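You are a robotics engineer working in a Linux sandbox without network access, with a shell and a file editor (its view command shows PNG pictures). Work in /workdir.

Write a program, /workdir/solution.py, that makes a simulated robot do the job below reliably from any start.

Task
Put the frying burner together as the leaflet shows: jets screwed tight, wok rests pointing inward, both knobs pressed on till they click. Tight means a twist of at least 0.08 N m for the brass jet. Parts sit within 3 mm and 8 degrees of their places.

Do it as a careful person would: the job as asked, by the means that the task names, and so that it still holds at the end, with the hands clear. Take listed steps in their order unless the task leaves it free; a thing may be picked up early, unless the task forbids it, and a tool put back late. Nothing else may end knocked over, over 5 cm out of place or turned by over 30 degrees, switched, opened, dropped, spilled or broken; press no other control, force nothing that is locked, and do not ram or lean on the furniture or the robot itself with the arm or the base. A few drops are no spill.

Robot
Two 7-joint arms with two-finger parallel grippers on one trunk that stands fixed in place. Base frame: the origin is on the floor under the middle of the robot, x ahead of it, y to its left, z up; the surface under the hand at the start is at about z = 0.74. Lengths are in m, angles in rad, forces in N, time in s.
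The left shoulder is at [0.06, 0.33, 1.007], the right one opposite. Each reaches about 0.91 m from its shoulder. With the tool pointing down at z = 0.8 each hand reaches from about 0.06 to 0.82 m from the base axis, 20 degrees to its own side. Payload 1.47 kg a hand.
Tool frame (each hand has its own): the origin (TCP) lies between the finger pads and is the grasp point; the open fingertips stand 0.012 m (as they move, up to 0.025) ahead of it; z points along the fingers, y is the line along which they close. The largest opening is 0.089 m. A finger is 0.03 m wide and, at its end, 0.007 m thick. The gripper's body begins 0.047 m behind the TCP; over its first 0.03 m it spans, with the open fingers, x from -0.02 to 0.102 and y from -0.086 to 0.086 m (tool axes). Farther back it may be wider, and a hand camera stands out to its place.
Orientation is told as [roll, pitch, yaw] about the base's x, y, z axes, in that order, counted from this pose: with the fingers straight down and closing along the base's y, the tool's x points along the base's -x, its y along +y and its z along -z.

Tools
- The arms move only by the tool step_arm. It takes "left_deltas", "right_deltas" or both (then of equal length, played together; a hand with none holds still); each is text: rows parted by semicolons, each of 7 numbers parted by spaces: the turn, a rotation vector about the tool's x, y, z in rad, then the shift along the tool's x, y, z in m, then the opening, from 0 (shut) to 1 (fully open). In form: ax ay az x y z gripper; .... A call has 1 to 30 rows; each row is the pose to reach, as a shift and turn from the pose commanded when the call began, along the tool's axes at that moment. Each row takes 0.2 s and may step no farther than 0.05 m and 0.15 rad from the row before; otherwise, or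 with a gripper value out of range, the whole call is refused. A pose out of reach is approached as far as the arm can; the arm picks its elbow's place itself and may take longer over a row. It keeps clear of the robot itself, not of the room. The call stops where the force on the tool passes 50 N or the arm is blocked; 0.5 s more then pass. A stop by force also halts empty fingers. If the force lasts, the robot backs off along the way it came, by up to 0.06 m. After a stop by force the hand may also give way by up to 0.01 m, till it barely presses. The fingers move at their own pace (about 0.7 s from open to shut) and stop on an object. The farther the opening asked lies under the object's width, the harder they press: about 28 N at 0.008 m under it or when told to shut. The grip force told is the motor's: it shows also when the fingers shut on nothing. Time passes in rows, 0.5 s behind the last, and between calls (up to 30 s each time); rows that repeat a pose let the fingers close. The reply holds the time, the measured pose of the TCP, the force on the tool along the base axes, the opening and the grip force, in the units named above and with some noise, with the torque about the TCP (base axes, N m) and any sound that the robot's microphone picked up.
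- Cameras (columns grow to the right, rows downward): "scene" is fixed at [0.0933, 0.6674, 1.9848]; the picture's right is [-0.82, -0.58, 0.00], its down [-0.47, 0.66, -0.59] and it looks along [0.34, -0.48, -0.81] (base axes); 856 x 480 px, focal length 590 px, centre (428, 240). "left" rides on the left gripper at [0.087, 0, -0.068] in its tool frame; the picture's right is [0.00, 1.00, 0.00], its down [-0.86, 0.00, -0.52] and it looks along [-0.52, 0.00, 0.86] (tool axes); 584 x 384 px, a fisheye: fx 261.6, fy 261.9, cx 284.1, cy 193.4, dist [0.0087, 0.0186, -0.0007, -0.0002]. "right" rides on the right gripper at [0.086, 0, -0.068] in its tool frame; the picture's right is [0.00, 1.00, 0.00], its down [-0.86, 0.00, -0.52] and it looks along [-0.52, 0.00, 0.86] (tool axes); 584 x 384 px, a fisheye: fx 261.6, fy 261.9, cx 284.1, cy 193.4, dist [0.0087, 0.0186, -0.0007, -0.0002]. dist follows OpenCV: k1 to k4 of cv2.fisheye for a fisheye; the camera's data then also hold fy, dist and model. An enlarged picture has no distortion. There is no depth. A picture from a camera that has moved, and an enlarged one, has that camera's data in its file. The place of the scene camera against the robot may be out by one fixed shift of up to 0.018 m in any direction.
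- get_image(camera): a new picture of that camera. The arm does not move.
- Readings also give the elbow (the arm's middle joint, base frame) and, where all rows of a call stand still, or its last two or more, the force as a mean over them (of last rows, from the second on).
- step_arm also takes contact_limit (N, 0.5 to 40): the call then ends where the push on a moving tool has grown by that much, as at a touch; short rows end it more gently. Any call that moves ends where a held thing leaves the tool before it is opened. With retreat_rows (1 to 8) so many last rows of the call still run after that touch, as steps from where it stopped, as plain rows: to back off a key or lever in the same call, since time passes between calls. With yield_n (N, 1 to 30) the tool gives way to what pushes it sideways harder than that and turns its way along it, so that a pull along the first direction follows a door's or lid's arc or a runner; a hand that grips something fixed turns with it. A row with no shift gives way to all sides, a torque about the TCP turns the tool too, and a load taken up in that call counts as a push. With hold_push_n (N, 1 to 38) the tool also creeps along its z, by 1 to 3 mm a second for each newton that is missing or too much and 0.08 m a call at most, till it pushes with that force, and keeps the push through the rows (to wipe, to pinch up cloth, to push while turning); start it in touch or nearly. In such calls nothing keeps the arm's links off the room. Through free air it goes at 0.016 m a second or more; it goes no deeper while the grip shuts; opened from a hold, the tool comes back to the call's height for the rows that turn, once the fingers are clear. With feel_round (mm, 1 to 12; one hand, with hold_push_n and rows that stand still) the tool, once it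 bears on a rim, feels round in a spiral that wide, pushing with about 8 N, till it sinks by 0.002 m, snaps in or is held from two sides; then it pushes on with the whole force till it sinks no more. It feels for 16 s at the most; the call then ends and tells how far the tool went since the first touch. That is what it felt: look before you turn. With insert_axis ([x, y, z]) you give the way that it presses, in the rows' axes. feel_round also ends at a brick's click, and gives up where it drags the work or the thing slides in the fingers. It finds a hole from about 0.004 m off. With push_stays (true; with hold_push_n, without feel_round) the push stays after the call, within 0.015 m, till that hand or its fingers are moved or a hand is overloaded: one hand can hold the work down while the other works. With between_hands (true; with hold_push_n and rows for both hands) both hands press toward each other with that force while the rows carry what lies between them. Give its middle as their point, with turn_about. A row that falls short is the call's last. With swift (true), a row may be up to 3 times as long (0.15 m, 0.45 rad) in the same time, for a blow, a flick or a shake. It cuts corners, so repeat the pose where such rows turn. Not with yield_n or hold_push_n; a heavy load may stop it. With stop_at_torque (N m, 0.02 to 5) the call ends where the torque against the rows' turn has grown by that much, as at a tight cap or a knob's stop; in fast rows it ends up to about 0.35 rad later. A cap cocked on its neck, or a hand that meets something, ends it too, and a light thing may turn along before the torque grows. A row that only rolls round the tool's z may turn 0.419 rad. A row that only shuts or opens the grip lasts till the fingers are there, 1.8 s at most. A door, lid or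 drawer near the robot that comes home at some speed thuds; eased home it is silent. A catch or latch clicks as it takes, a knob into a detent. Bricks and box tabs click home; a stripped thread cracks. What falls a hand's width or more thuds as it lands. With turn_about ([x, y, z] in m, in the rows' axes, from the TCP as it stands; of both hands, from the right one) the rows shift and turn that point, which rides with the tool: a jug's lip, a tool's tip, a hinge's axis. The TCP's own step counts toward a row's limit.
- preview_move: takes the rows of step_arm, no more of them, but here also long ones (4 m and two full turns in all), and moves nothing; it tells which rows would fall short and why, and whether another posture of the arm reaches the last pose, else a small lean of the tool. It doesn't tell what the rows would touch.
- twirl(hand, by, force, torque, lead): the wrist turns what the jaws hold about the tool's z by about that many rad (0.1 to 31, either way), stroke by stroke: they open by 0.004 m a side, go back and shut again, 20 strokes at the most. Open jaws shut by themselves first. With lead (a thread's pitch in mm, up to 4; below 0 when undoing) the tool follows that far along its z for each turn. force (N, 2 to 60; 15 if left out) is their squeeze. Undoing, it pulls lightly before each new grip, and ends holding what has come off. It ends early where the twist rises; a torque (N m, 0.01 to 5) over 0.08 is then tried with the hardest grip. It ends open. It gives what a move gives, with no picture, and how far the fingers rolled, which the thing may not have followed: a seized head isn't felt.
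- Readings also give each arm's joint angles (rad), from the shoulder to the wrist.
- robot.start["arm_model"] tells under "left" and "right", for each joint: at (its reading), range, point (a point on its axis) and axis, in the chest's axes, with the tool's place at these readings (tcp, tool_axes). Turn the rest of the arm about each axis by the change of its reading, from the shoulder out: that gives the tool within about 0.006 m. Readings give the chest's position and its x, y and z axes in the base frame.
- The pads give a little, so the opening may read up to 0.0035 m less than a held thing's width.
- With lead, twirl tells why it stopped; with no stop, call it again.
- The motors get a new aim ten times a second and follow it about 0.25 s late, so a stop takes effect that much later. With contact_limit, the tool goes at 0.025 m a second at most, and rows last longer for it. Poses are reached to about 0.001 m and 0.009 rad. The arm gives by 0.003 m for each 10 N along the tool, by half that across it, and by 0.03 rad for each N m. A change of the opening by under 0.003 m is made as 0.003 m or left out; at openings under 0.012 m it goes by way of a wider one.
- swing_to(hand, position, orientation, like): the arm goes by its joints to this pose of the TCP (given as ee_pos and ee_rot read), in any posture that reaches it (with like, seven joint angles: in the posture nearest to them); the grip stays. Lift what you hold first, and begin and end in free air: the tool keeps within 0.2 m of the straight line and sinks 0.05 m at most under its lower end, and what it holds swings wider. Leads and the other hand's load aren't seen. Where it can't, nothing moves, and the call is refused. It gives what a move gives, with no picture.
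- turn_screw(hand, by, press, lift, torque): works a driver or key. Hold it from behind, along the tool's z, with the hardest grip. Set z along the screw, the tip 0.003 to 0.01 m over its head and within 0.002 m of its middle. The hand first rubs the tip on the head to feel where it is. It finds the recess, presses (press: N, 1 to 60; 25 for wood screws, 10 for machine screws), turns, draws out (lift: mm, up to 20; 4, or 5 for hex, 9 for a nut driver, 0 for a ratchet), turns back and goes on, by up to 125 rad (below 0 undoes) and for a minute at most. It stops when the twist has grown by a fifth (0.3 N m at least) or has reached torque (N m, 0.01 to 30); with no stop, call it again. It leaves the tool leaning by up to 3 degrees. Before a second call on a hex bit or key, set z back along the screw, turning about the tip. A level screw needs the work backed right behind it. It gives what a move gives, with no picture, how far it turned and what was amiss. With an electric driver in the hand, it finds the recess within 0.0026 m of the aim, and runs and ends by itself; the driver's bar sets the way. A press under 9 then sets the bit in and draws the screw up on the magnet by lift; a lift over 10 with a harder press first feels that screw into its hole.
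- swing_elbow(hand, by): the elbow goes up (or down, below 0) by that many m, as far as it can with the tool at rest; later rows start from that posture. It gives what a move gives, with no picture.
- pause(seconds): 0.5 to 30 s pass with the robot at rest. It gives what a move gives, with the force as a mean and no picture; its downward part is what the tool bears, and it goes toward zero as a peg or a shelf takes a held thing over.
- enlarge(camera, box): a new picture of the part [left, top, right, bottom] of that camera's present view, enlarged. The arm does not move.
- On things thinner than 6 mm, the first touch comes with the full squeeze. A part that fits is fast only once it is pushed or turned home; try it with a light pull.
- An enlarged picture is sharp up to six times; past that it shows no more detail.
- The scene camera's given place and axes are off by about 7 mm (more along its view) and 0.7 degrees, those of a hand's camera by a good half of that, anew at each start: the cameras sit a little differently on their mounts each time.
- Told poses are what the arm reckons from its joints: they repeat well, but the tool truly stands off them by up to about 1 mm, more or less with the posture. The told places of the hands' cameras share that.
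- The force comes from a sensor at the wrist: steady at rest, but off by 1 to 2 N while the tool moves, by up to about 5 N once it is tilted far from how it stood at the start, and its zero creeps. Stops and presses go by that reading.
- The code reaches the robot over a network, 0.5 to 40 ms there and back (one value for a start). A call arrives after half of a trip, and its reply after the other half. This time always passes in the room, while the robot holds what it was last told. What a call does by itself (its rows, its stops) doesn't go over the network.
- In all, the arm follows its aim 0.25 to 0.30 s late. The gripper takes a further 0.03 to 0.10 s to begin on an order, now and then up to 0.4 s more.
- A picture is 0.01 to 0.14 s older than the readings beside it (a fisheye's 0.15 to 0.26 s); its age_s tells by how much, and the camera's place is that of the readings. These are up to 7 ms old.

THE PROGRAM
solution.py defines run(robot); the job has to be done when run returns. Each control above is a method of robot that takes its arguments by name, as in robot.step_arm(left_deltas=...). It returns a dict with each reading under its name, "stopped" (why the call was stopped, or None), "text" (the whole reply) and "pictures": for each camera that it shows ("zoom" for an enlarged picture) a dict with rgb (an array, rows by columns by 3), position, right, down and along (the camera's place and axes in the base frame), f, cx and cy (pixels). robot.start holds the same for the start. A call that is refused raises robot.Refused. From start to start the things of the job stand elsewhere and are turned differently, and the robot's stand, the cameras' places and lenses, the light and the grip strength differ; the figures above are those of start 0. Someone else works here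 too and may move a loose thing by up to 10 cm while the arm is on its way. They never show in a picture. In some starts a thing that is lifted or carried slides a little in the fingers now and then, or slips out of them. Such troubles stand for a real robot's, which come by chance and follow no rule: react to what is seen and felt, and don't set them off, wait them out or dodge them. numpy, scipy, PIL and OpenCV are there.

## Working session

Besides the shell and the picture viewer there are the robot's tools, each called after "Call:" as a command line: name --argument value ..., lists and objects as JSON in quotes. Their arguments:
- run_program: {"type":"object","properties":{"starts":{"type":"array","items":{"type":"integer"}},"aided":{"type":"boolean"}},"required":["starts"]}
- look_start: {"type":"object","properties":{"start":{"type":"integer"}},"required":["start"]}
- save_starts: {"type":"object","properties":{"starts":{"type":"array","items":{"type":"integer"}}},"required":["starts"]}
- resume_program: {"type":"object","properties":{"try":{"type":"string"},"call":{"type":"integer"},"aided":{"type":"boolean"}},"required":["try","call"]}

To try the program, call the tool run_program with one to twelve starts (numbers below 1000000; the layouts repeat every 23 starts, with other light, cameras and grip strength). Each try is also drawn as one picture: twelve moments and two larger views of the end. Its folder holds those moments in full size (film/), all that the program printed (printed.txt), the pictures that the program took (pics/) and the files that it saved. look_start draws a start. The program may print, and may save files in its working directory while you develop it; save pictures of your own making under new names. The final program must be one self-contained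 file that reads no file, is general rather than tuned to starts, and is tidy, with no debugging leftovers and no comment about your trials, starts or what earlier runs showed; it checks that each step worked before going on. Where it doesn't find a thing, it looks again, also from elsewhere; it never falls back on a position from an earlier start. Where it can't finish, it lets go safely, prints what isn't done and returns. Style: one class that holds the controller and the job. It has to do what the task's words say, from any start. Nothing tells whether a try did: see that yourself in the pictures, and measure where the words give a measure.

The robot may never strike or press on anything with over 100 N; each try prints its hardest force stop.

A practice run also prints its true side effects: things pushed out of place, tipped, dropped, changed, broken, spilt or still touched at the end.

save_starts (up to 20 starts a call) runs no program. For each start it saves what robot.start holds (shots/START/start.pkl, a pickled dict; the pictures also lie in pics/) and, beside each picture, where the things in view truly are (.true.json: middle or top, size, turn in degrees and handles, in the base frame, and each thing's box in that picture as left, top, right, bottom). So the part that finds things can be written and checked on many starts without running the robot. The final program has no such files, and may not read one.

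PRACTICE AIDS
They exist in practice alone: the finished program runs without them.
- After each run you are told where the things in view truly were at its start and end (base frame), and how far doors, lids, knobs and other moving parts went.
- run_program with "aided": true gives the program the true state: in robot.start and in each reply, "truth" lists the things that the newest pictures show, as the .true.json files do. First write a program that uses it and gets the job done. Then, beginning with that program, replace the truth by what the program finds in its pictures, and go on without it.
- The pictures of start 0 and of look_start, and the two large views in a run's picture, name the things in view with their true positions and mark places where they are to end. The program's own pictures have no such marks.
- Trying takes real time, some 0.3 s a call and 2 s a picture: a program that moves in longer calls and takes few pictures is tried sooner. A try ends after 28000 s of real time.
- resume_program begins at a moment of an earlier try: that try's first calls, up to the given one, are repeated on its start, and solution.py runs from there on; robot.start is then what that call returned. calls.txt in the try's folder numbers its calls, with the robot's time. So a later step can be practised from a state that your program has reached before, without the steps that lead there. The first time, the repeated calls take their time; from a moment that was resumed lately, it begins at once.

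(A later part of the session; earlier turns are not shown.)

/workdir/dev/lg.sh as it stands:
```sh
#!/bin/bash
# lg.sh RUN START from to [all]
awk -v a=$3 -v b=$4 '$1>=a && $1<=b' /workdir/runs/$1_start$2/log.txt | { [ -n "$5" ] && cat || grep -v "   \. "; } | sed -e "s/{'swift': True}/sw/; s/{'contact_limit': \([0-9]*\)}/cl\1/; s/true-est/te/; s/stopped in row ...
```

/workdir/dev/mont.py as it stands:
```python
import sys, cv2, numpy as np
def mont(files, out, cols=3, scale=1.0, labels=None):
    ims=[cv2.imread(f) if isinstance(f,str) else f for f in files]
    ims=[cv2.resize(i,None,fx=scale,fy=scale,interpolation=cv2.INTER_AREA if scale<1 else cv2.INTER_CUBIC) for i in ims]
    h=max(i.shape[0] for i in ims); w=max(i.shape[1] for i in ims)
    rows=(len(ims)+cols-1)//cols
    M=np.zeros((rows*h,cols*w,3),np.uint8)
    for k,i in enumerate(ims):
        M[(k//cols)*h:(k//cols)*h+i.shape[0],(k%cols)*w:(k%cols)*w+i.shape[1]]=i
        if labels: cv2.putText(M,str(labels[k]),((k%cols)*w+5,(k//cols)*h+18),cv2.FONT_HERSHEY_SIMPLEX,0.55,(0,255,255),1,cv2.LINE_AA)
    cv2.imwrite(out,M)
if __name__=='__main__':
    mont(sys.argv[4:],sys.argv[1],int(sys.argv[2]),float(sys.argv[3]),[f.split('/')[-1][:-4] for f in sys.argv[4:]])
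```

```bash
cd /workdir && cat dev/src/9*.py; dev/lg.sh 018 25 520 720
```

```text
    # ---- development only
    NAMES = {'jet': 'brass jet', 'rest': 'wok rest', 'seal': 'fibre seal', 'head': 'burner head', 'spreader': 'flame spreader',
             'shield': 'wind shield', 'red knob': 'red valve knob', 'black knob': 'black valve knob'}
    calls, fits, logfile, keep = 0, 0, None, True

    def log(self, *what):
        import time
        if BurnerJob.logfile is None:
            BurnerJob.logfile, BurnerJob.t0 = open('log.txt', 'w'), time.time()
        def f(v):
            if isinstance(v, (float, np.floating)):
                return f'{v:.4g}'
            if isinstance(v, np.ndarray):
                return '[' + ' '.join(f'{x:.1f}' if abs(v).max() > 1 else f'{x:.2f}' for x in v.ravel()) + ']'
            return str(v)

    LIMIT = 75 * 60

    def log_trouble(self, trouble):
        import traceback
        if type(trouble) is not RuntimeError:
            self.log('BUG', traceback.format_exc())
            print('BUG', repr(trouble))

    def log_call(self, control, arguments, reply):
        import time
        if self.logfile and time.time() - BurnerJob.t0 > self.LIMIT:
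            self.log('WATCHDOG')
            print('WATCHDOG')
            raise Watchdog
        if control in ('step_arm',):
            h = 'left' if 'left_deltas' in arguments else 'right'
            extra = [l for l in reply['text'].split('\n') if not l.startswith(('left_', 'right_', 't:', 'chest', 'truth')) and 'allow a turn' not in l]
            opts = {k: v for k, v in arguments.items() if 'deltas' not in k}
            self.log('   .', h[0], arguments[h + '_deltas'].count(';') + 1, opts or '', np.array(reply[h + '_ee_pos']) * 1000,
                     'F', reply[h + '_contact_force'], 'Tz', reply[h + '_wrist_torque'][2], 'w', reply[h + '_width'],
                     'j3', reply[h + '_joint angles'][2], ' | '.join(extra).replace("; the commanded pose now lies on the row's line, as far along as the tool got", '')
                     .replace('the force on the tool changed by as much as was asked', 'TOUCH')[:400])

    def true_error(self, kind, pose):
        shape = self.shapes[kind]
        c = self.apply(pose, (shape.corners.min(0) + shape.corners.max(0)) / 2)
        m = [x for x in self.now.get('truth') or [] if x['name'] == self.NAMES.get(kind)]
        if not m:
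            return ''
        x = min(m, key=lambda x: np.linalg.norm(c - x['centre']))
        return 'true-est ' + ' '.join(f'{v:.0f}' for v in (x['centre'] - c) * 1000) + f" tilt {x.get('tilt')}"

    def log_fit(self, thing, pose, views, merit):
        BurnerJob.fits += 1
        d = np.r_[(pose - thing.pose)[:3, 3] * 1000, np.degrees(Rotation.from_matrix(pose[:3, :3] @ thing.pose[:3, :3].T).as_rotvec())]
        self.log(f'  fit{self.fits:03d}', thing.kind + '*' * (thing is self.held), f'{merit:.2f}', 'moved', ' '.join(f'{v:.1f}' for v in d), self.true_error(thing.kind, pose))
        if self.keep:
            import os
            os.makedirs('fits', exist_ok=True)
            v = views[-1]
            im = np.uint8(255 * (v.rgb[:, :, ::-1] / 255.) ** 0.7).copy()
            for u in self.project(v, self.apply(pose, self.outline(v, thing.shape, pose, self.around(thing))[0])):
                cv2.circle(im, (int(u[0] * 16), int(u[1] * 16)), 12, (0, 255, 0), -1, cv2.LINE_AA, 4)
            cv2.imwrite(f'fits/{self.fits:03d}.jpg', im)

    def log_things(self):
        self.log('things', len(self.things), '; '.join(f"{t.kind} {t.merit:.2f} {t.pose[0, 3]:.3f} {t.pose[1, 3]:.3f} {t.pose[2, 3]:.3f}" + ('' if t.pose[2, 2] > .98 else ' LYING')
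                                                        for t in self.things if t.host is None))

    def log_plan(self, plan):
        tilt = lambda p: round(np.degrees(np.arccos(min(1, -p[2, 2]))))
        self.log('plan', plan.part.kind, plan.hand, 'relay' * plan.relay + 'slide' * plan.slide, 'makeshift' * plan.grip.makeshift, plan.cost, 'tilts', tilt(plan.take), tilt(plan.leave),
                 'w', plan.grip.width, 'gaps', plan.take_gap, plan.leave_gap, plan.take[:3, 3] * 1000, plan.leave[:3, 3] * 1000)


class Watchdog(BaseException):
    pass


def run(robot):
    with suppress(Watchdog):  # DEV
        return BurnerJob(robot).run()  # DEV
    return  # DEV
    BurnerJob(robot).run()
 520.3 twist 0.09159 0.016 27.7 [-3.3, -2.1, 0.7]
 521.1 twist 0.1212 0.0156 27.9 [0.2, -3.7, 0.0]
 521.8 twist 0.1424 0.0156 27.9 [-0.1, -4.0, 0.2]
 522.5 twist 0.1341 0.016 28.1 [0.3, -4.4, 0.2]
 523.3 twist 0.164 0.016 27.7 [1.3, -6.4, 0.1]
 527.2 fit043 head 0.60 moved 0.5 0.4 0.0 0.0 0.0 -1.7 te -0 -0 0 tilt 0
 527.2 fit044 jet 0.70 moved 0.0 -0.2 0.8 -0.1 -0.2 13.4 te -1 0 -0 tilt 0
 527.2 seated jet 0.6956 [0.03 -0.16 0.76] 0.2567
 527.2 (real 1083 cpu 54 MB 251) ==== seat jet
 527.2 plan jet left 0.3963 tilts 5 5 w 0.016 gaps 0.005 0.005 [519.7 -146.8 781.3] [715.0 76.2 853.3]
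 541.4 fit045 jet 0.81 moved -0.4 0.5 0.0 0.0 0.0 -2.6 te -0 -0 -1 tilt 0
 546.2 fit046 jet 0.71 moved 0.4 -0.7 0.0 0.0 0.0 0.0 te -1 0 -1 tilt 0
 547.4 gripped jet 0.0156 28.2 -0.1193
 548.4 fit047 jet 0.69 moved -0.5 0.1 0.0 0.0 0.0 -1.3 te 0 1 0 tilt 1
 554.0 fit048 jet* 0.81 moved 0.0 -0.1 0.0 -0.1 0.2 0.5 te 0 1 -0 tilt 1
 554.0 fit049 jet* 0.79 moved 0.6 -1.1 1.5 -0.9 -0.1 0.3 te 1 -0 1 tilt 1
 554.0 fit050 head 0.70 moved 0.1 -0.1 0.0 0.0 0.0 0.5 te -1 -0 0 tilt 0
 557.5 lowered jet 10.3 [0.24 -0.25]
 575.0 felt jet 2.603 [-5.2 2.1]
 579.4 fit051 head 0.47 moved -0.2 0.1 0.0 0.0 0.0 2.4 te -0 -0 0 tilt 0
 579.4 fit052 jet 0.79 moved -2.7 0.1 1.1 -0.0 -0.2 50.4 te -0 -0 -1 tilt 0
 579.4 seated jet 0.7872 [-2.7 0.1 4.4] 0.2206
 579.4 SETBACK the jet does not sit right
 579.4 plan jet left 0.3292 tilts 5 5 w 0.016 gaps 0.005 0.005 [711.3 70.6 858.1] [714.2 70.2 853.7]
 587.4 fit053 jet 0.74 moved 0.2 -0.2 0.0 -0.0 -0.0 0.1 te -0 -0 -1 tilt 0
 591.4 fit054 jet 0.64 moved 0.2 0.2 0.0 -0.0 0.0 -0.1 te -1 -0 -1 tilt 0
 592.6 gripped jet 0.016 28.1 -0.5708
 593.6 fit055 jet 0.77 moved -0.4 -0.9 0.0 -0.0 -0.0 -0.4 te -0 0 -1 tilt 0
 596.1 SETBACK the jet has slipped out of the fingers
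 608.9 fit056 rack 0.64 moved 0.7 -0.7 0.0 0.0 0.0 -0.2 
 608.9 fit057 red knob 0.76 moved 0.2 0.0 0.0 0.0 0.0 6.0 te -1 0 0 tilt 0
 608.9 fit058 rest 0.63 moved 0.2 -0.0 0.0 0.0 0.0 0.6 te -1 0 0 tilt 0
 608.9 fit059 black knob 0.76 moved -0.1 -0.2 0.0 0.0 0.0 -7.7 te -0 -0 0 tilt 0
 608.9 fit060 jet 0.54 moved 0.4 -0.1 0.0 -0.0 -0.0 -0.3 te -1 1 -0 tilt 91
 608.9 fit061 spreader 0.67 moved 0.2 -0.9 0.0 0.0 0.0 -0.1 te -0 1 -0 tilt 0
 608.9 things 17 rack 0.57 0.615 -0.204 0.740; shield 0.79 0.627 0.438 0.740; red knob 0.81 0.390 -0.036 0.740; rest 0.64 0.597 -0.375 
 608.9 plan jet left 0.907 tilts 10 10 w 0.016 gaps 0.005 0.005 [485.1 -275.3 781.5] [716.0 73.7 853.5]
 627.5 fit062 jet 0.79 moved 0.5 -0.7 0.0 0.0 0.0 0.2 te 0 0 -1 tilt 0
 627.5 fit063 jet -0.01 moved -3.6 1.3 0.0 -0.0 -0.0 0.0 te 17 30 15 tilt 0
 631.5 fit064 jet 0.69 moved 0.1 0.1 0.0 0.0 0.0 -0.5 te -0 0 -1 tilt 0
 632.7 gripped jet 0.016 28.5 -0.324
 633.7 fit065 jet 0.67 moved -0.4 0.1 0.0 0.0 0.0 -0.0 te 0 0 0 tilt 0
 641.6 fit066 jet* 0.69 moved 0.1 -0.2 -0.0 -0.2 0.0 0.0 te 0 0 -0 tilt 0
 641.6 fit067 jet* 0.67 moved 0.1 -1.2 1.0 -1.2 0.1 -0.0 te -0 -1 2 tilt 0
 641.6 fit068 head 0.57 moved 0.5 -0.4 0.0 0.0 0.0 1.2 te -1 0 0 tilt 0
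 644.2 lowered jet 34.77 [1.5 -0.3]
 661.3 felt jet 33.17 [2.1 0.8]
 663.1 fit069 jet* 0.67 moved -0.1 -0.1 0.1 -1.9 0.4 0.0 te 0 -0 0 tilt 2
 663.1 fit070 jet* 0.64 moved -0.1 -0.4 1.0 0.6 0.3 -0.2 te 0 -1 1 tilt 2
 663.1 fit071 head 0.49 moved -0.1 0.1 0.0 0.0 0.0 -1.2 te -1 2 1 tilt 3
 665.6 lowered jet 34.07 [1.7 2.2]
 682.8 felt jet 32.57 [2.6 3.9]
 684.5 fit072 jet* 0.65 moved -0.0 0.1 0.1 -1.1 0.2 0.2 te -0 -1 1 tilt 3
 684.5 fit073 jet* 0.68 moved -0.1 -0.4 0.1 -0.6 0.1 0.4 te -0 -1 -0 tilt 3
 684.5 fit074 head 0.50 moved 0.0 -0.0 0.0 0.0 0.0 -1.1 te -1 2 1 tilt 3
 687.1 lowered jet 33.8 [3.2 5.1]
 704.2 felt jet 32.3 [4.2 6.0]
 705.0 SETBACK the jet does not go into its seat
 709.3 travel error [-2.2 1.4 4.8 1.8 2.0 1.4]
```

```bash
cd /workdir && W=300 dev/lg.sh 018 25 553 598 all; python3 -c "
import cv2,numpy as np
ims=[cv2.resize(cv2.imread(f'runs/018_start25/fits/{k:03d}.jpg'),(500,500)) for k in (48,50,51,52,53,55)]
cv2.imwrite('/tmp/m.png',np.vstack([np.hstack(ims[:3]),np.hstack(ims[3:])]))"
```

```text
 553.0 . l 11 [716.0 77.8 890.2] F [0.3, -0.1, -0.2] Tz -0.02 w 0.0156 j3 0.23 
 554.0 fit048 jet* 0.81 moved 0.0 -0.1 0.0 -0.1 0.2 0.5 te 0 1 -0 tilt 1
 554.0 fit049 jet* 0.79 moved 0.6 -1.1 1.5 -0.9 -0.1 0.3 te 1 -0 1 tilt 1
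 554.0 fit050 head 0.70 moved 0.1 -0.1 0.0 0.0 0.0 0.5 te -1 -0 0 tilt 0
 556.2 . l 6 cl5 [715.1 76.8 869.5] F [0.4, -0.4, 0.1] Tz -0.02 w 0.0156 j3 0.229 
 557.5 . l 5 cl5 [715.2 76.8 864.0] F [0.0, 0.0, -0.5] Tz -0.02 w 0.0156 j3 0.227 stop 4 : TOUCH
 557.5 lowered jet 10.3 [0.24 -0.25]
 575.0 . l 3 {'hold_push_n': 8, 'feel_round': 3, 'insert_axis': [-0.0839, 0.009, 0.9964]} [709.8 79.2 856.3] F [3.1, -3.1, 6.9] Tz 0.01 w 0.016 j3 0.243 the left tool went since the first touch: [-0.0051, 0.002, -0.0014]
 575.0 felt jet 2.603 [-5.2 2.1]
 577.0 . l 2 [710.0 78.0 856.9] F [0.3, 0.0, 0.2] Tz -0.02 w 0.0256 j3 0.241 
 578.4 . l 4 [707.3 81.2 883.6] F [0.4, -0.2, 0.2] Tz -0.02 w 0.0256 j3 0.241 
 579.4 fit051 head 0.47 moved -0.2 0.1 0.0 0.0 0.0 2.4 te -0 -0 0 tilt 0
 579.4 fit052 jet 0.79 moved -2.7 0.1 1.1 -0.0 -0.2 50.4 te -0 -0 -1 tilt 0
 579.4 seated jet 0.7872 [-2.7 0.1 4.4] 0.2206
 579.4 SETBACK the jet does not sit right
 579.4 plan jet left 0.3292 tilts 5 5 w 0.016 gaps 0.005 0.005 [711.3 70.6 858.1] [714.2 70.2 853.7]
 584.9 . l 1 [707.4 81.4 889.8] F [0.3, 0.1, 0.2] Tz -0.02 w 0.0256 j3 0.241 
 586.4 . l 5 sw [711.5 70.9 894.7] F [0.4, 0.2, 0.1] Tz -0.02 w 0.0256 j3 0.042 
 587.4 fit053 jet 0.74 moved 0.2 -0.2 0.0 -0.0 -0.0 0.1 te -0 -0 -1 tilt 0
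 588.9 . l 2 cl5 [711.8 71.6 877.2] F [0.3, 0.0, 0.2] Tz -0.02 w 0.0256 j3 0.042 
 590.4 . l 5 cl5 [711.9 71.3 857.4] F [0.4, -0.1, -0.1] Tz -0.02 w 0.0256 j3 0.04 
 591.4 fit054 jet 0.64 moved 0.2 0.2 0.0 -0.0 0.0 -0.1 te -1 -0 -1 tilt 0
 592.6 . l 2 [712.2 71.0 857.6] F [1.3, 0.0, 0.2] Tz 0.01 w 0.016 j3 0.038 
 592.6 gripped jet 0.016 28.1 -0.5708
 593.6 fit055 jet 0.77 moved -0.4 -0.9 0.0 -0.0 -0.0 -0.4 te -0 0 -1 tilt 0
 594.7 . l 2 [709.7 70.5 862.0] F [8.3, -4.1, -21.6] Tz -0.05 w 0.016 j3 0.04 
 596.1 . l 6 [711.2 71.0 913.0] F [-0.2, 0.0, -0.3] Tz -0.02 w 0 j3 0.04 stop 4 : the held thing left the tool; the commanded pose is now the measured one
 596.1 SETBACK the jet has slipped out of the fingers
```

View /tmp/m.png

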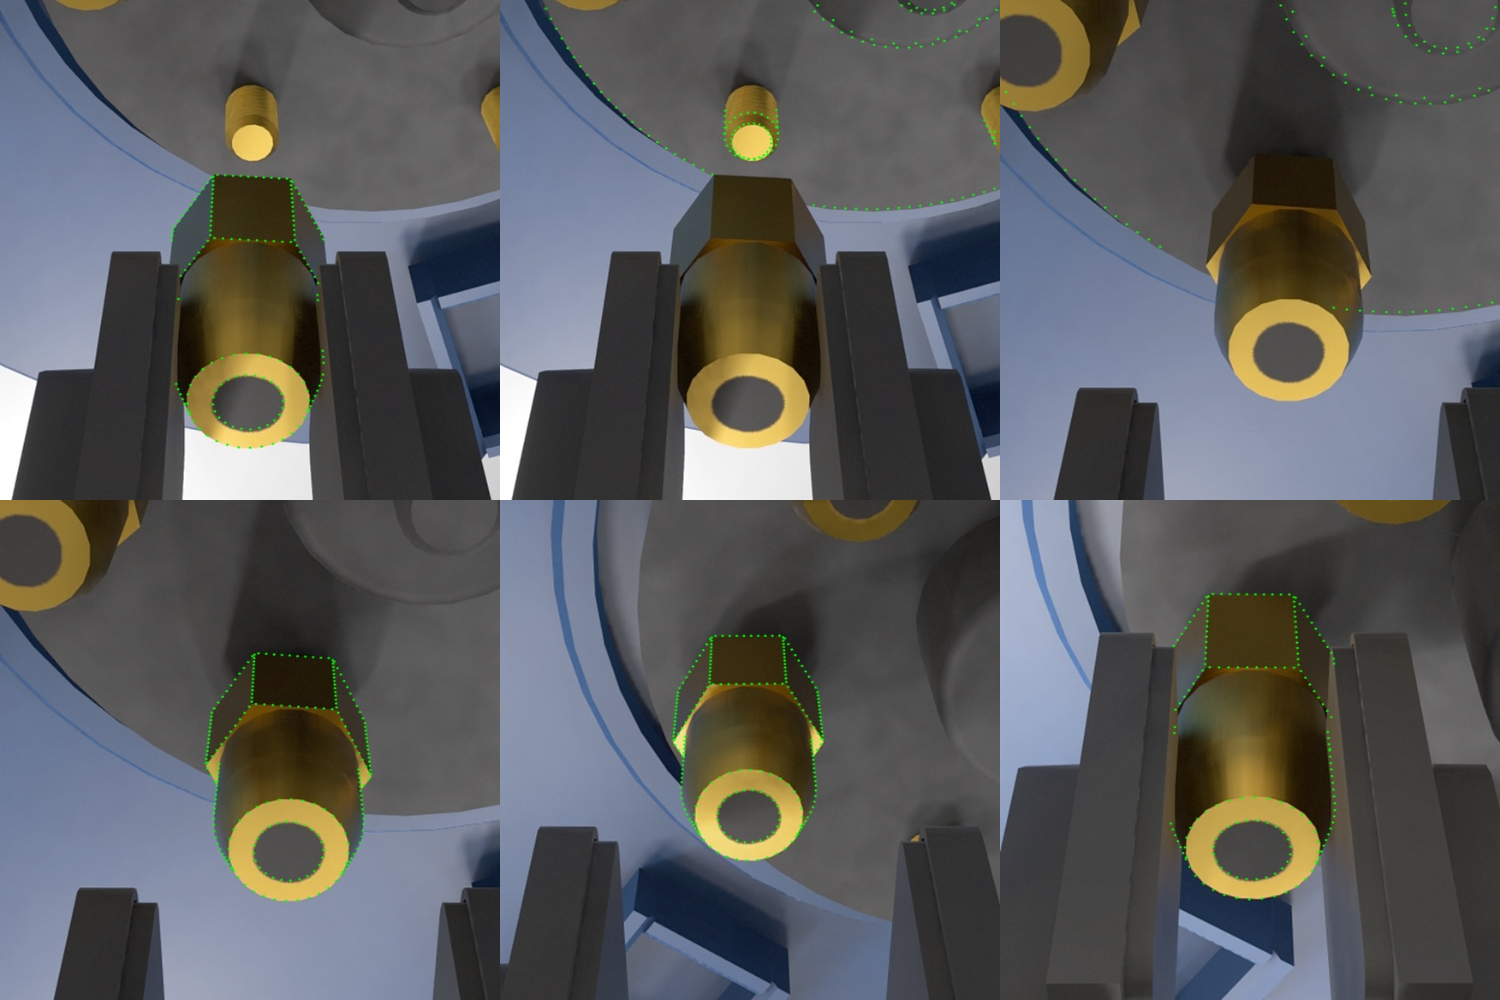

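```bash
cd /workdir && W=170 dev/lg.sh 018 26 190 410 | grep -v "twist\|stroke " | head -70
```

```text
 190.2 felt head 2.113 [-0.27 0.28]
 194.9 fit019 base 0.67 moved 0.0 -0.0 0.0 0.0 0.0 0.0 
 194.9 fit020 head 0.68 moved -0.2 0.3 0.1 0.0 0.0 -1.9 te 1 1 0 tilt 0
 194.9 seated head 0.6816 [-0.24 0.28 0.14] 0.05065
 194.9 (real 442 cpu 25 MB 261) ==== seat jet
 194.9 plan jet left 0.2857 tilts 10 10 w 0.016 gaps 0.005 0.005 [350.2 -71.5 781.3] [696.3 -1.8 853.3]
 206.2 fit021 jet 0.70 moved -0.0 0.2 0.0 0.0 0.0 1.3 te 1 -0 -0 tilt 0
 206.2 fit022 black knob 0.65 moved 0.5 0.7 0.0 0.0 0.0 0.1 te -0 -0 0 tilt 0
 210.6 fit023 jet 0.63 moved 0.5 0.2 0.0 0.0 0.0 0.1 te 0 -0 -0 tilt 0
 212.3 gripped jet 0.0161 28.1 -0.02403
 213.3 fit024 jet 0.61 moved -0.8 -0.7 0.0 0.0 0.0 -1.2 te 0 1 1 tilt 0
 221.1 fit025 jet* 0.64 moved -0.4 -0.3 -0.0 0.3 -0.1 -0.1 te 0 0 0 tilt 0
 221.1 fit026 jet* 0.62 moved 0.1 -0.1 -0.0 0.3 -0.5 -0.3 te 1 0 1 tilt 0
 221.1 fit027 head 0.59 moved 0.3 -0.1 0.0 0.0 0.0 0.1 te 0 1 0 tilt 0
 224.8 lowered jet 3.489 [-0.01 -0.40]
 228.4 fit028 head 0.60 moved 0.0 -0.0 0.0 0.0 0.0 -0.6 te 0 1 0 tilt 0
 228.4 fit029 jet 0.70 moved 0.0 0.0 0.6 0.2 -0.3 16.7 te -0 0 -0 tilt 0
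 228.4 seated jet 0.7046 [0.0 0.0 3.9] 0.3305
 231.5 fit030 head 0.65 moved -0.2 0.0 0.0 0.0 0.0 0.1 te 0 1 0 tilt 0
 234.6 strokes left False 2.28 11.46
 350.0 swung right [0.4 -0.3 0.0 2.2 0.0 1.3 -0.6]
 354.9 fit031 head 0.61 moved 0.4 -0.3 0.0 0.0 0.0 0.6 te -0 0 0 tilt 0
 358.2 strokes right False 1.08 5.73
 369.9 fit032 head 0.46 moved -0.4 0.3 0.0 0.0 0.0 0.2 te 0 0 0 tilt 0
 369.9 fit033 jet 0.65 moved 1.4 -2.6 0.5 0.1 -0.3 12.6 te -0 0 0 tilt 0
 369.9 seated jet 0.6461 [1.4 -2.6 0.5] 0.2719
 369.9 SETBACK the jet does not sit right
 369.9 plan jet right 0.2253 tilts 10 10 w 0.016 gaps 0.005 0.005 [691.5 -296.3 781.3] [696.7 -2.5 853.3]
 379.2 fit034 jet 0.74 moved -0.5 0.7 0.0 0.0 0.0 3.4 te 1 0 -0 tilt 0
 379.2 fit035 jet 0.66 moved -0.1 0.7 0.0 0.0 0.0 0.4 te 0 -0 -0 tilt 0
 379.2 fit036 jet 0.41 moved 0.0 0.5 0.0 0.0 0.0 10.2 te 0 -1 -0 tilt 0
 383.4 fit037 jet 0.66 moved 0.3 0.2 0.0 0.0 0.0 -0.4 te 0 0 -0 tilt 0
 384.8 gripped jet 0.0161 27.7 -0.02403
 385.8 fit038 jet 0.58 moved -0.2 -0.9 0.0 0.0 0.0 0.2 te 0 0 1 tilt 0
 392.9 fit039 jet* 0.58 moved -0.5 0.0 -0.0 -0.0 -0.2 -0.2 te 1 0 0 tilt 0
 392.9 fit040 jet* 0.48 moved 0.0 0.2 1.2 -0.9 1.2 -0.2 te 3 1 3 tilt 0
 392.9 fit041 head 0.46 moved -0.4 -0.1 0.0 0.0 0.0 -2.0 te 1 0 0 tilt 0
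 395.7 lowered jet 31.48 [-1.5 0.8]
```

```bash
cd /workdir && W=170 dev/lg.sh 018 27 465 600 | head -70
```

```text
 465.1 twist 0.1491 0.0164 28.2 [1.0, -2.6, 0.9]
 465.9 twist 0.1311 0.0164 27.6 [3.0, -1.7, 1.0]
 466.6 twist 0.1187 0.0164 27.6 [1.4, -3.5, 2.0]
 467.3 twist 0.3317 0.0168 27.5 [4.6, -1.9, 1.0]
 472.0 fit055 head 0.40 moved -0.7 0.1 0.0 0.0 0.0 -2.5 te -1 0 -0 tilt 0
 472.0 fit056 jet 0.67 moved 0.5 0.3 0.9 0.3 -0.0 13.4 te -1 -0 -1 tilt 0
 472.0 seated jet 0.6714 [0.55 0.28 0.85] 0.3446
 472.0 (real 972 cpu 46 MB 265) ==== seat jet
 472.0 plan jet right 0.1443 tilts 0 0 w 0.016 gaps 0.005 0.005 [750.3 -424.7 782.0] [659.8 -114.0 854.0]
 480.9 fit057 jet 0.73 moved -0.3 -0.4 0.0 0.0 0.0 5.9 te -1 0 -1 tilt 0
 484.9 fit058 jet 0.60 moved 0.3 0.4 0.0 0.0 0.0 -1.8 te -1 -0 -1 tilt 0
 486.1 gripped jet 0.016 27.6 -0.4323
 487.1 fit059 jet 0.57 moved -0.6 -0.4 0.0 0.0 0.0 0.7 te -1 1 0 tilt 1
 492.9 fit060 jet* 0.71 moved 0.5 -1.1 -0.0 -0.1 -0.1 -0.1 te -0 1 -0 tilt 1
 492.9 fit061 jet* 0.70 moved 0.8 -0.6 0.3 0.2 -0.4 -0.0 te -0 1 1 tilt 1
 492.9 fit062 head 0.50 moved 0.2 -0.0 0.0 0.0 0.0 -0.7 te -1 0 -0 tilt 0
 496.1 lowered jet 10.98 [0.54 0.25]
 513.7 felt jet 3.276 [5.9 -0.2]
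 517.6 fit063 head 0.38 moved 0.3 0.5 0.0 0.0 0.0 -0.3 te -1 0 -0 tilt 0
 517.6 fit064 jet 0.18 moved 2.8 -1.0 -0.1 0.2 -0.2 53.9 te 2 1 0 tilt 0
 517.6 seated jet 0.1784 [0.0 -0.0 3.3] 8.538e-07
 517.6 SETBACK the jet is not in its seat
 530.7 fit065 rack 0.59 moved 0.1 -0.4 0.0 0.0 0.0 -0.1 
 530.7 fit066 red knob 0.61 moved 0.1 1.2 0.0 0.0 0.0 5.5 te -2 -1 -0 tilt 0
 530.7 fit067 rest 0.58 moved 0.2 0.6 0.0 0.0 0.0 0.4 te -2 0 0 tilt 0
 530.7 fit068 jet 0.53 moved -0.2 -0.1 0.0 0.0 0.0 -2.4 te -1 -0 -1 tilt 0
 530.7 fit069 spreader 0.56 moved -0.0 0.1 0.0 0.0 0.0 -0.0 te -1 0 -0 tilt 0
 530.7 things 17 rack 0.55 0.532 -0.325 0.740; shield 0.74 0.674 0.309 0.740; red knob 0.70 0.637 -0.398 0.740; rest 0.53 0.668 -0.509 0.740; rest 0.59 0.691 -0.301 0.740
 530.7 plan jet right 0.2126 tilts 0 0 w 0.016 gaps 0.005 0.005 [639.0 -244.0 782.0] [661.9 -114.2 854.0]
 559.3 fit070 jet 0.79 moved -0.3 -0.4 0.0 0.0 0.0 2.7 te -1 0 -1 tilt 0
 559.3 fit071 rest 0.49 moved -0.6 -0.1 0.0 0.0 0.0 -0.0 te -1 0 0 tilt 0
 563.3 fit072 jet 0.63 moved 0.8 0.2 0.0 0.0 0.0 51.0 te -1 0 -1 tilt 0
 564.5 gripped jet 0.016 27.9 0.06771
 565.5 fit073 jet 0.58 moved -0.8 -0.1 0.0 0.0 0.0 7.5 te -1 0 0 tilt 0
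 571.8 fit074 jet* 0.17 moved -0.1 -0.7 -0.1 -0.9 -0.0 0.5 te -0 -3 1 tilt 27
 571.8 fit075 jet* 0.35 moved 0.1 -0.2 1.3 -1.2 0.5 -0.5 te -1 -6 -2 tilt 27
 571.8 fit076 head 0.26 moved -0.6 0.2 0.0 0.0 0.0 0.4 te -1 0 -0 tilt 0
 574.5 lowered jet 34.26 [1.8 2.6]
 578.2 felt jet 21.76 [-1.5 -3.5]
 580.1 fit077 jet* 0.22 moved 0.1 0.7 0.1 0.4 -0.1 -0.5 te -1 -9 -2 tilt 32
 580.1 fit078 jet* 0.39 moved 0.6 0.8 0.4 0.1 0.1 -1.2 te -1 -3 1 tilt 32
 580.1 fit079 head 0.28 moved -0.1 -0.3 0.0 0.0 0.0 0.1 te -1 -0 -0 tilt 0
 582.8 lowered jet 26.79 [0.4 -4.1]
 585.6 felt jet 18.49 [-0.7 -6.9]
 587.6 fit080 jet* 0.35 moved -0.3 -0.5 -0.0 -0.6 0.3 0.2 te -2 -3 -0 tilt 21
 587.6 fit081 jet* 0.57 moved 0.2 1.3 0.9 1.1 0.0 0.7 te -1 2 4 tilt 21
 587.6 fit082 head 0.33 moved -0.2 -0.4 0.0 0.0 0.0 0.9 te -1 -0 -0 tilt 0
 590.4 lowered jet 22.47 [-0.1 -8.6]
 593.5 felt jet 11.57 [-1.1 -11.2]
 594.7 SETBACK the jet does not go into its seat
```

```bash
cd /workdir && grep -h "lowered jet\|felt jet" runs/018_start{23,24,25,26,27,28,29,30,31,32,33,34}/log.txt | awk '$4<15 {printf "%s:%s  ", substr($2,1,1), $4} END {print ""}'; for s in 23 24 28 29 30 31 32 33 34; do echo -n "$s: "; grep "seated jet" runs/018_start$s/log.txt | sed 's/.*\[\(.*\)\].*/\1/' | awk '{printf "(%.1f %.1f) ", sqrt($1*$1+$2*$2), $3} END {print ""}'; done; W=260 dev/lg.sh 018 27 492 518 all; python3 -c "
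import cv2,numpy as np
ims=[cv2.resize(cv2.imread(f'runs/018_start{s}/fits/{k:03d}.jpg'),(500,500)) for s,k in ((27,62),(27,63),(27,64),(26,31),(26,32),(26,33))]
cv2.imwrite('/tmp/m.png',np.vstack([np.hstack(ims[:3]),np.hstack(ims[3:])]))"
```

```text
l:3.464  l:3.996  l:4.034  l:4.08  l:4.981  l:4.066  l:4.006  l:4.715  l:3.721  l:3.71  l:10.91  f:1.814  l:3.552  l:4.044  l:3.872  l:10.3  f:2.603  f:2.094  l:3.825  l:3.549  l:3.489  l:4.068  l:3.633  l:4.142  l:4.492  l:3.719  l:3.992  l:3.743  l:3.762  l:10.98  f:3.276  f:11.57  l:11.9  f:0.00166  l:11.81  f:3.807  l:14.73  f:5.328  f:11.38  l:3.976  l:3.818  l:3.499  l:4.067  l:3.714  l:4.099  l:3.967  l:3.75  l:5.991  f:5.091  l:3.802  l:3.668  l:3.68  l:3.737  l:3.805  l:3.762  l:3.876  l:3.961  l:3.576  l:3.778  l:3.68  l:3.333  l:3.739  l:3.591  l:3.903  l:3.9  l:3.657  l:3.868  l:3.718  l:3.698  l:4.116  l:3.899  l:3.897  l:4.024  l:3.924  l:10.8  f:3.601  l:3.821  l:3.596  l:3.798  l:3.976  l:3.824  l:3.845  l:3.906  
23: (0.1 4.3) (0.2 0.4) (0.5 4.8) (0.3 0.8) (0.1 3.8) (0.7 1.1) (0.6 4.9) (0.5 0.2) (0.7 3.7) (0.4 0.7) (0.7 3.1) (0.9 -0.0) 
24: (0.1 4.0) (2.5 0.8) (0.3 4.4) (0.3 1.0) (0.2 4.4) (0.2 0.5) (0.4 3.8) (0.2 0.3) (0.4 4.2) (0.4 1.1) (0.4 3.6) (1.2 -0.2) 
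28: (0.1 4.1) (0.4 0.6) (0.2 4.4) (0.4 0.7) (0.2 4.2) (0.3 0.6) (0.4 3.5) (0.3 0.1) (0.2 4.6) (0.3 1.0) (0.3 4.0) (0.7 -0.1) 
29: (0.1 4.1) (0.2 0.4) (0.6 4.2) (2.0 0.8) (1.4 4.1) (0.2 0.1) (0.4 4.0) (0.4 0.2) (0.3 4.3) (0.3 0.6) (0.5 3.8) (2.1 0.2) 
30: (0.1 4.3) (0.2 0.4) (0.5 4.8) (0.2 0.9) (0.4 4.4) (0.2 0.4) (0.4 3.5) (0.4 1.0) (0.3 4.3) (0.3 1.1) (0.6 3.3) (0.5 0.1) 
31: (0.1 3.8) (0.2 0.4) (0.1 4.2) (0.4 0.8) (0.2 3.8) (2.2 0.5) (0.3 4.0) (0.8 0.5) (0.5 3.8) (0.2 0.4) (0.4 3.3) (1.1 -0.2) 
32: (0.3 4.3) (0.2 0.8) (0.1 4.3) (0.4 1.1) (0.7 3.8) (0.4 0.5) (0.4 3.6) (0.4 0.2) (0.4 4.2) (0.2 0.9) (0.4 3.7) (0.5 0.5) 
33: (0.0 3.9) (1.3 0.4) (0.2 4.7) (0.4 1.1) (0.6 3.3) (0.2 0.3) (0.4 4.0) (0.4 0.4) (0.3 4.5) (0.6 0.9) (0.7 3.8) (0.7 -0.2) 
34: (0.2 4.4) (0.2 0.9) (0.3 4.7) (0.5 1.3) (0.4 4.4) (0.5 0.7) (0.4 3.9) (0.3 0.3) (0.6 3.9) (0.3 0.6) (0.5 3.7) (1.8 0.3) 
 492.9 fit060 jet* 0.71 moved 0.5 -1.1 -0.0 -0.1 -0.1 -0.1 te -0 1 -0 tilt 1
 492.9 fit061 jet* 0.70 moved 0.8 -0.6 0.3 0.2 -0.4 -0.0 te -0 1 1 tilt 1
 492.9 fit062 head 0.50 moved 0.2 -0.0 0.0 0.0 0.0 -0.7 te -1 0 -0 tilt 0
 494.9 . r 5 cl5 [659.0 -112.7 870.1] F [-0.2, 0.3, 0.5] Tz 0.03 w 0.016 j3 0.188 
 496.1 . r 5 cl5 [658.8 -112.4 864.9] F [-0.3, 0.2, 0.4] Tz 0.03 w 0.016 j3 0.188 stop 3 : TOUCH
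 496.1 lowered jet 10.98 [0.54 0.25]
 513.7 . r 3 {'hold_push_n': 8, 'feel_round': 3, 'insert_axis': [-0.005, 0.003, 1.0]} [664.2 -112.8 857.2] F [-3.5, -2.5, 9.1] Tz 0.05 w 0.016 j3 0.188 the right tool went since the first touch: [0.0047, 0.0001, -0.0004]
 513.7 felt jet 3.276 [5.9 -0.2]
 515.2 . r 2 [664.2 -112.7 857.4] F [-0.2, 0.0, 0.8] Tz 0.03 w 0.0257 j3 0.188 
 516.6 . r 4 [663.0 -111.8 885.4] F [-0.4, 0.0, 0.6] Tz 0.03 w 0.0257 j3 0.194 
 517.6 fit063 head 0.38 moved 0.3 0.5 0.0 0.0 0.0 -0.3 te -1 0 -0 tilt 0
 517.6 fit064 jet 0.18 moved 2.8 -1.0 -0.1 0.2 -0.2 53.9 te 2 1 0 tilt 0
 517.6 seated jet 0.1784 [0.0 -0.0 3.3] 8.538e-07
 517.6 SETBACK the jet is not in its seat
```

View /tmp/m.png

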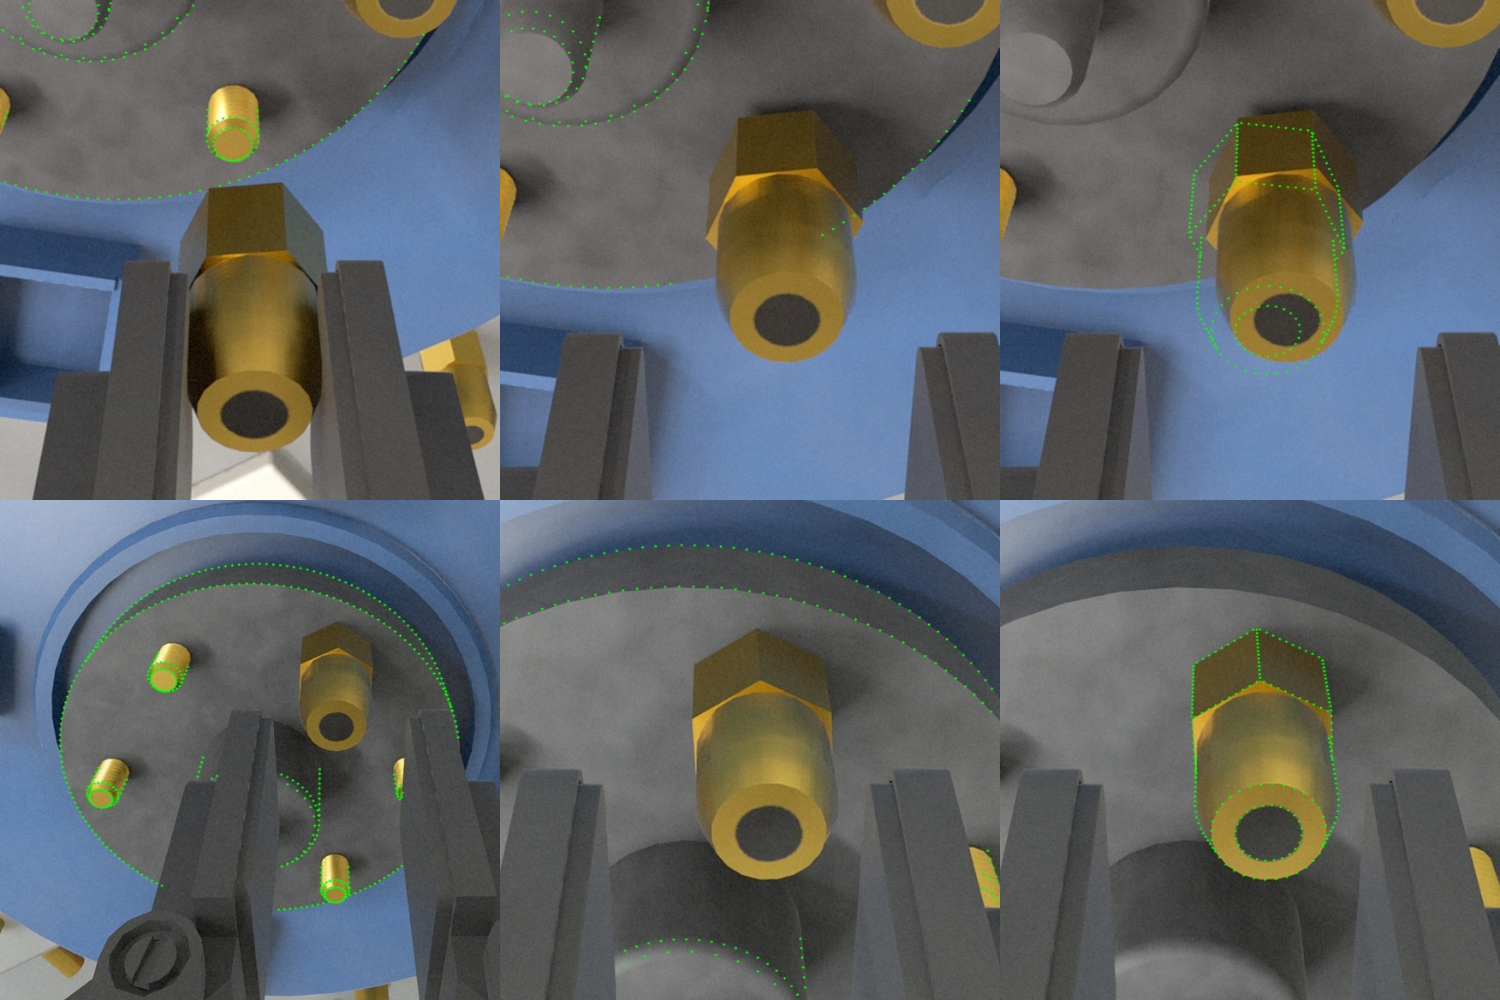

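```bash
cd /workdir && cat dev/off.py; ls runs/018_start27 | head; ls runs/018_start27/pics | sed -n '1,6p;100,110p'; grep -n "touched\|base " runs/018_start27/log.txt | head -5; sed -n '1,3p;200,204p' runs/018_start27/calls.txt | cut -c1-200
```

```text
"""offline access to survey data"""
import sys, pickle, glob, json, numpy as np, cv2
sys.path.insert(0,'/workdir/dev')
import core
from core import BurnerJob, Record, MM, HANDS
from mont import mont
from util import truth
class Fake:
    def __init__(s,i): s.start=pickle.load(open(f'/workdir/shots/{i}/start.pkl','rb'))
def job(i):
    j=BurnerJob(Fake(i)); d=pickle.load(open(sorted(glob.glob(f'/workdir/runs/0[01][90]_start{i}/survey.pkl'))[-1],'rb'))
    j.views=d['views']
    for v in j.views+d['cal']['left']+d['cal']['right']: v.cache={}
    return j,d
def bgr(v,g=1.0): 
    im=v.rgb if hasattr(v,'rgb') else v
    return np.clip(255*(im[:,:,::-1]/255.)**g,0,255).astype(np.uint8).copy()

def draw(j,v,shape,pose,others=(),im=None,col=(0,255,0),g=0.7):
    im=bgr(v,g) if im is None else im
    P,T=j.outline(v,shape,pose,others)
    for u in j.project(v,j.apply(pose,P)): cv2.circle(im,(int(u[0]*16),int(u[1]*16)),9,col,-1,cv2.LINE_AA,4)
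    return im
def caljob(i):
    j,d=job(i); out,j.mount_error=pickle.load(open(f'/workdir/dev/cal{i}.pkl','rb'))
    j.base=j.frame([*(out[0][:2,3]+out[1][:2,3])/2,0.74],(j.yaw_of(out[0])+j.yaw_of(out[1]))/2)
    j.offset={'right':j.base[:3,3]-out[0][:3,3],'left':j.base[:3,3]-out[1][:3,3]}
    return j,d
calls.txt
film
film.png
fits
log.txt
pics
printed.txt
solution.py
000_left.json
000_left.png
000_right.json
000_right.png
000_scene.json
000_scene.png
1058_right.png
1061_right.json
1061_right.png
1065_right.json
1065_right.png
1068_right.json
1068_right.png
1071_right.json
1071_right.png
1072_zoom.json
1072_zoom.png
15:  40.3 base right [np.float64(0.73)] [665.3 -68.9 740.1] 0.002428
20:  51.6 touched right [665.3 -68.9 740.0] [-2.7 -1.8 -4.0 -2.2 8.4 -1.2] [0.73]
34:  88.7 base left [np.float64(0.79)] [666.4 -70.2 740.1] -0.0003776
39:  99.9 touched left [666.4 -70.2 740.3] [-3.3 2.2 -2.8 -2.9 -7.8 -1.0] [0.79]
58: 141.8   fit006 base 0.51 moved 0.5 -0.2 0.0 0.0 0.0 0.0 
1 3.1 s swing_to
2 9.2 s swing_to
3 11.1 s swing_to
200 272.3 s get_image
201 272.3 s enlarge
202 273.5 s step_arm
203 275.4 s step_arm
204 276.5 s pause
```

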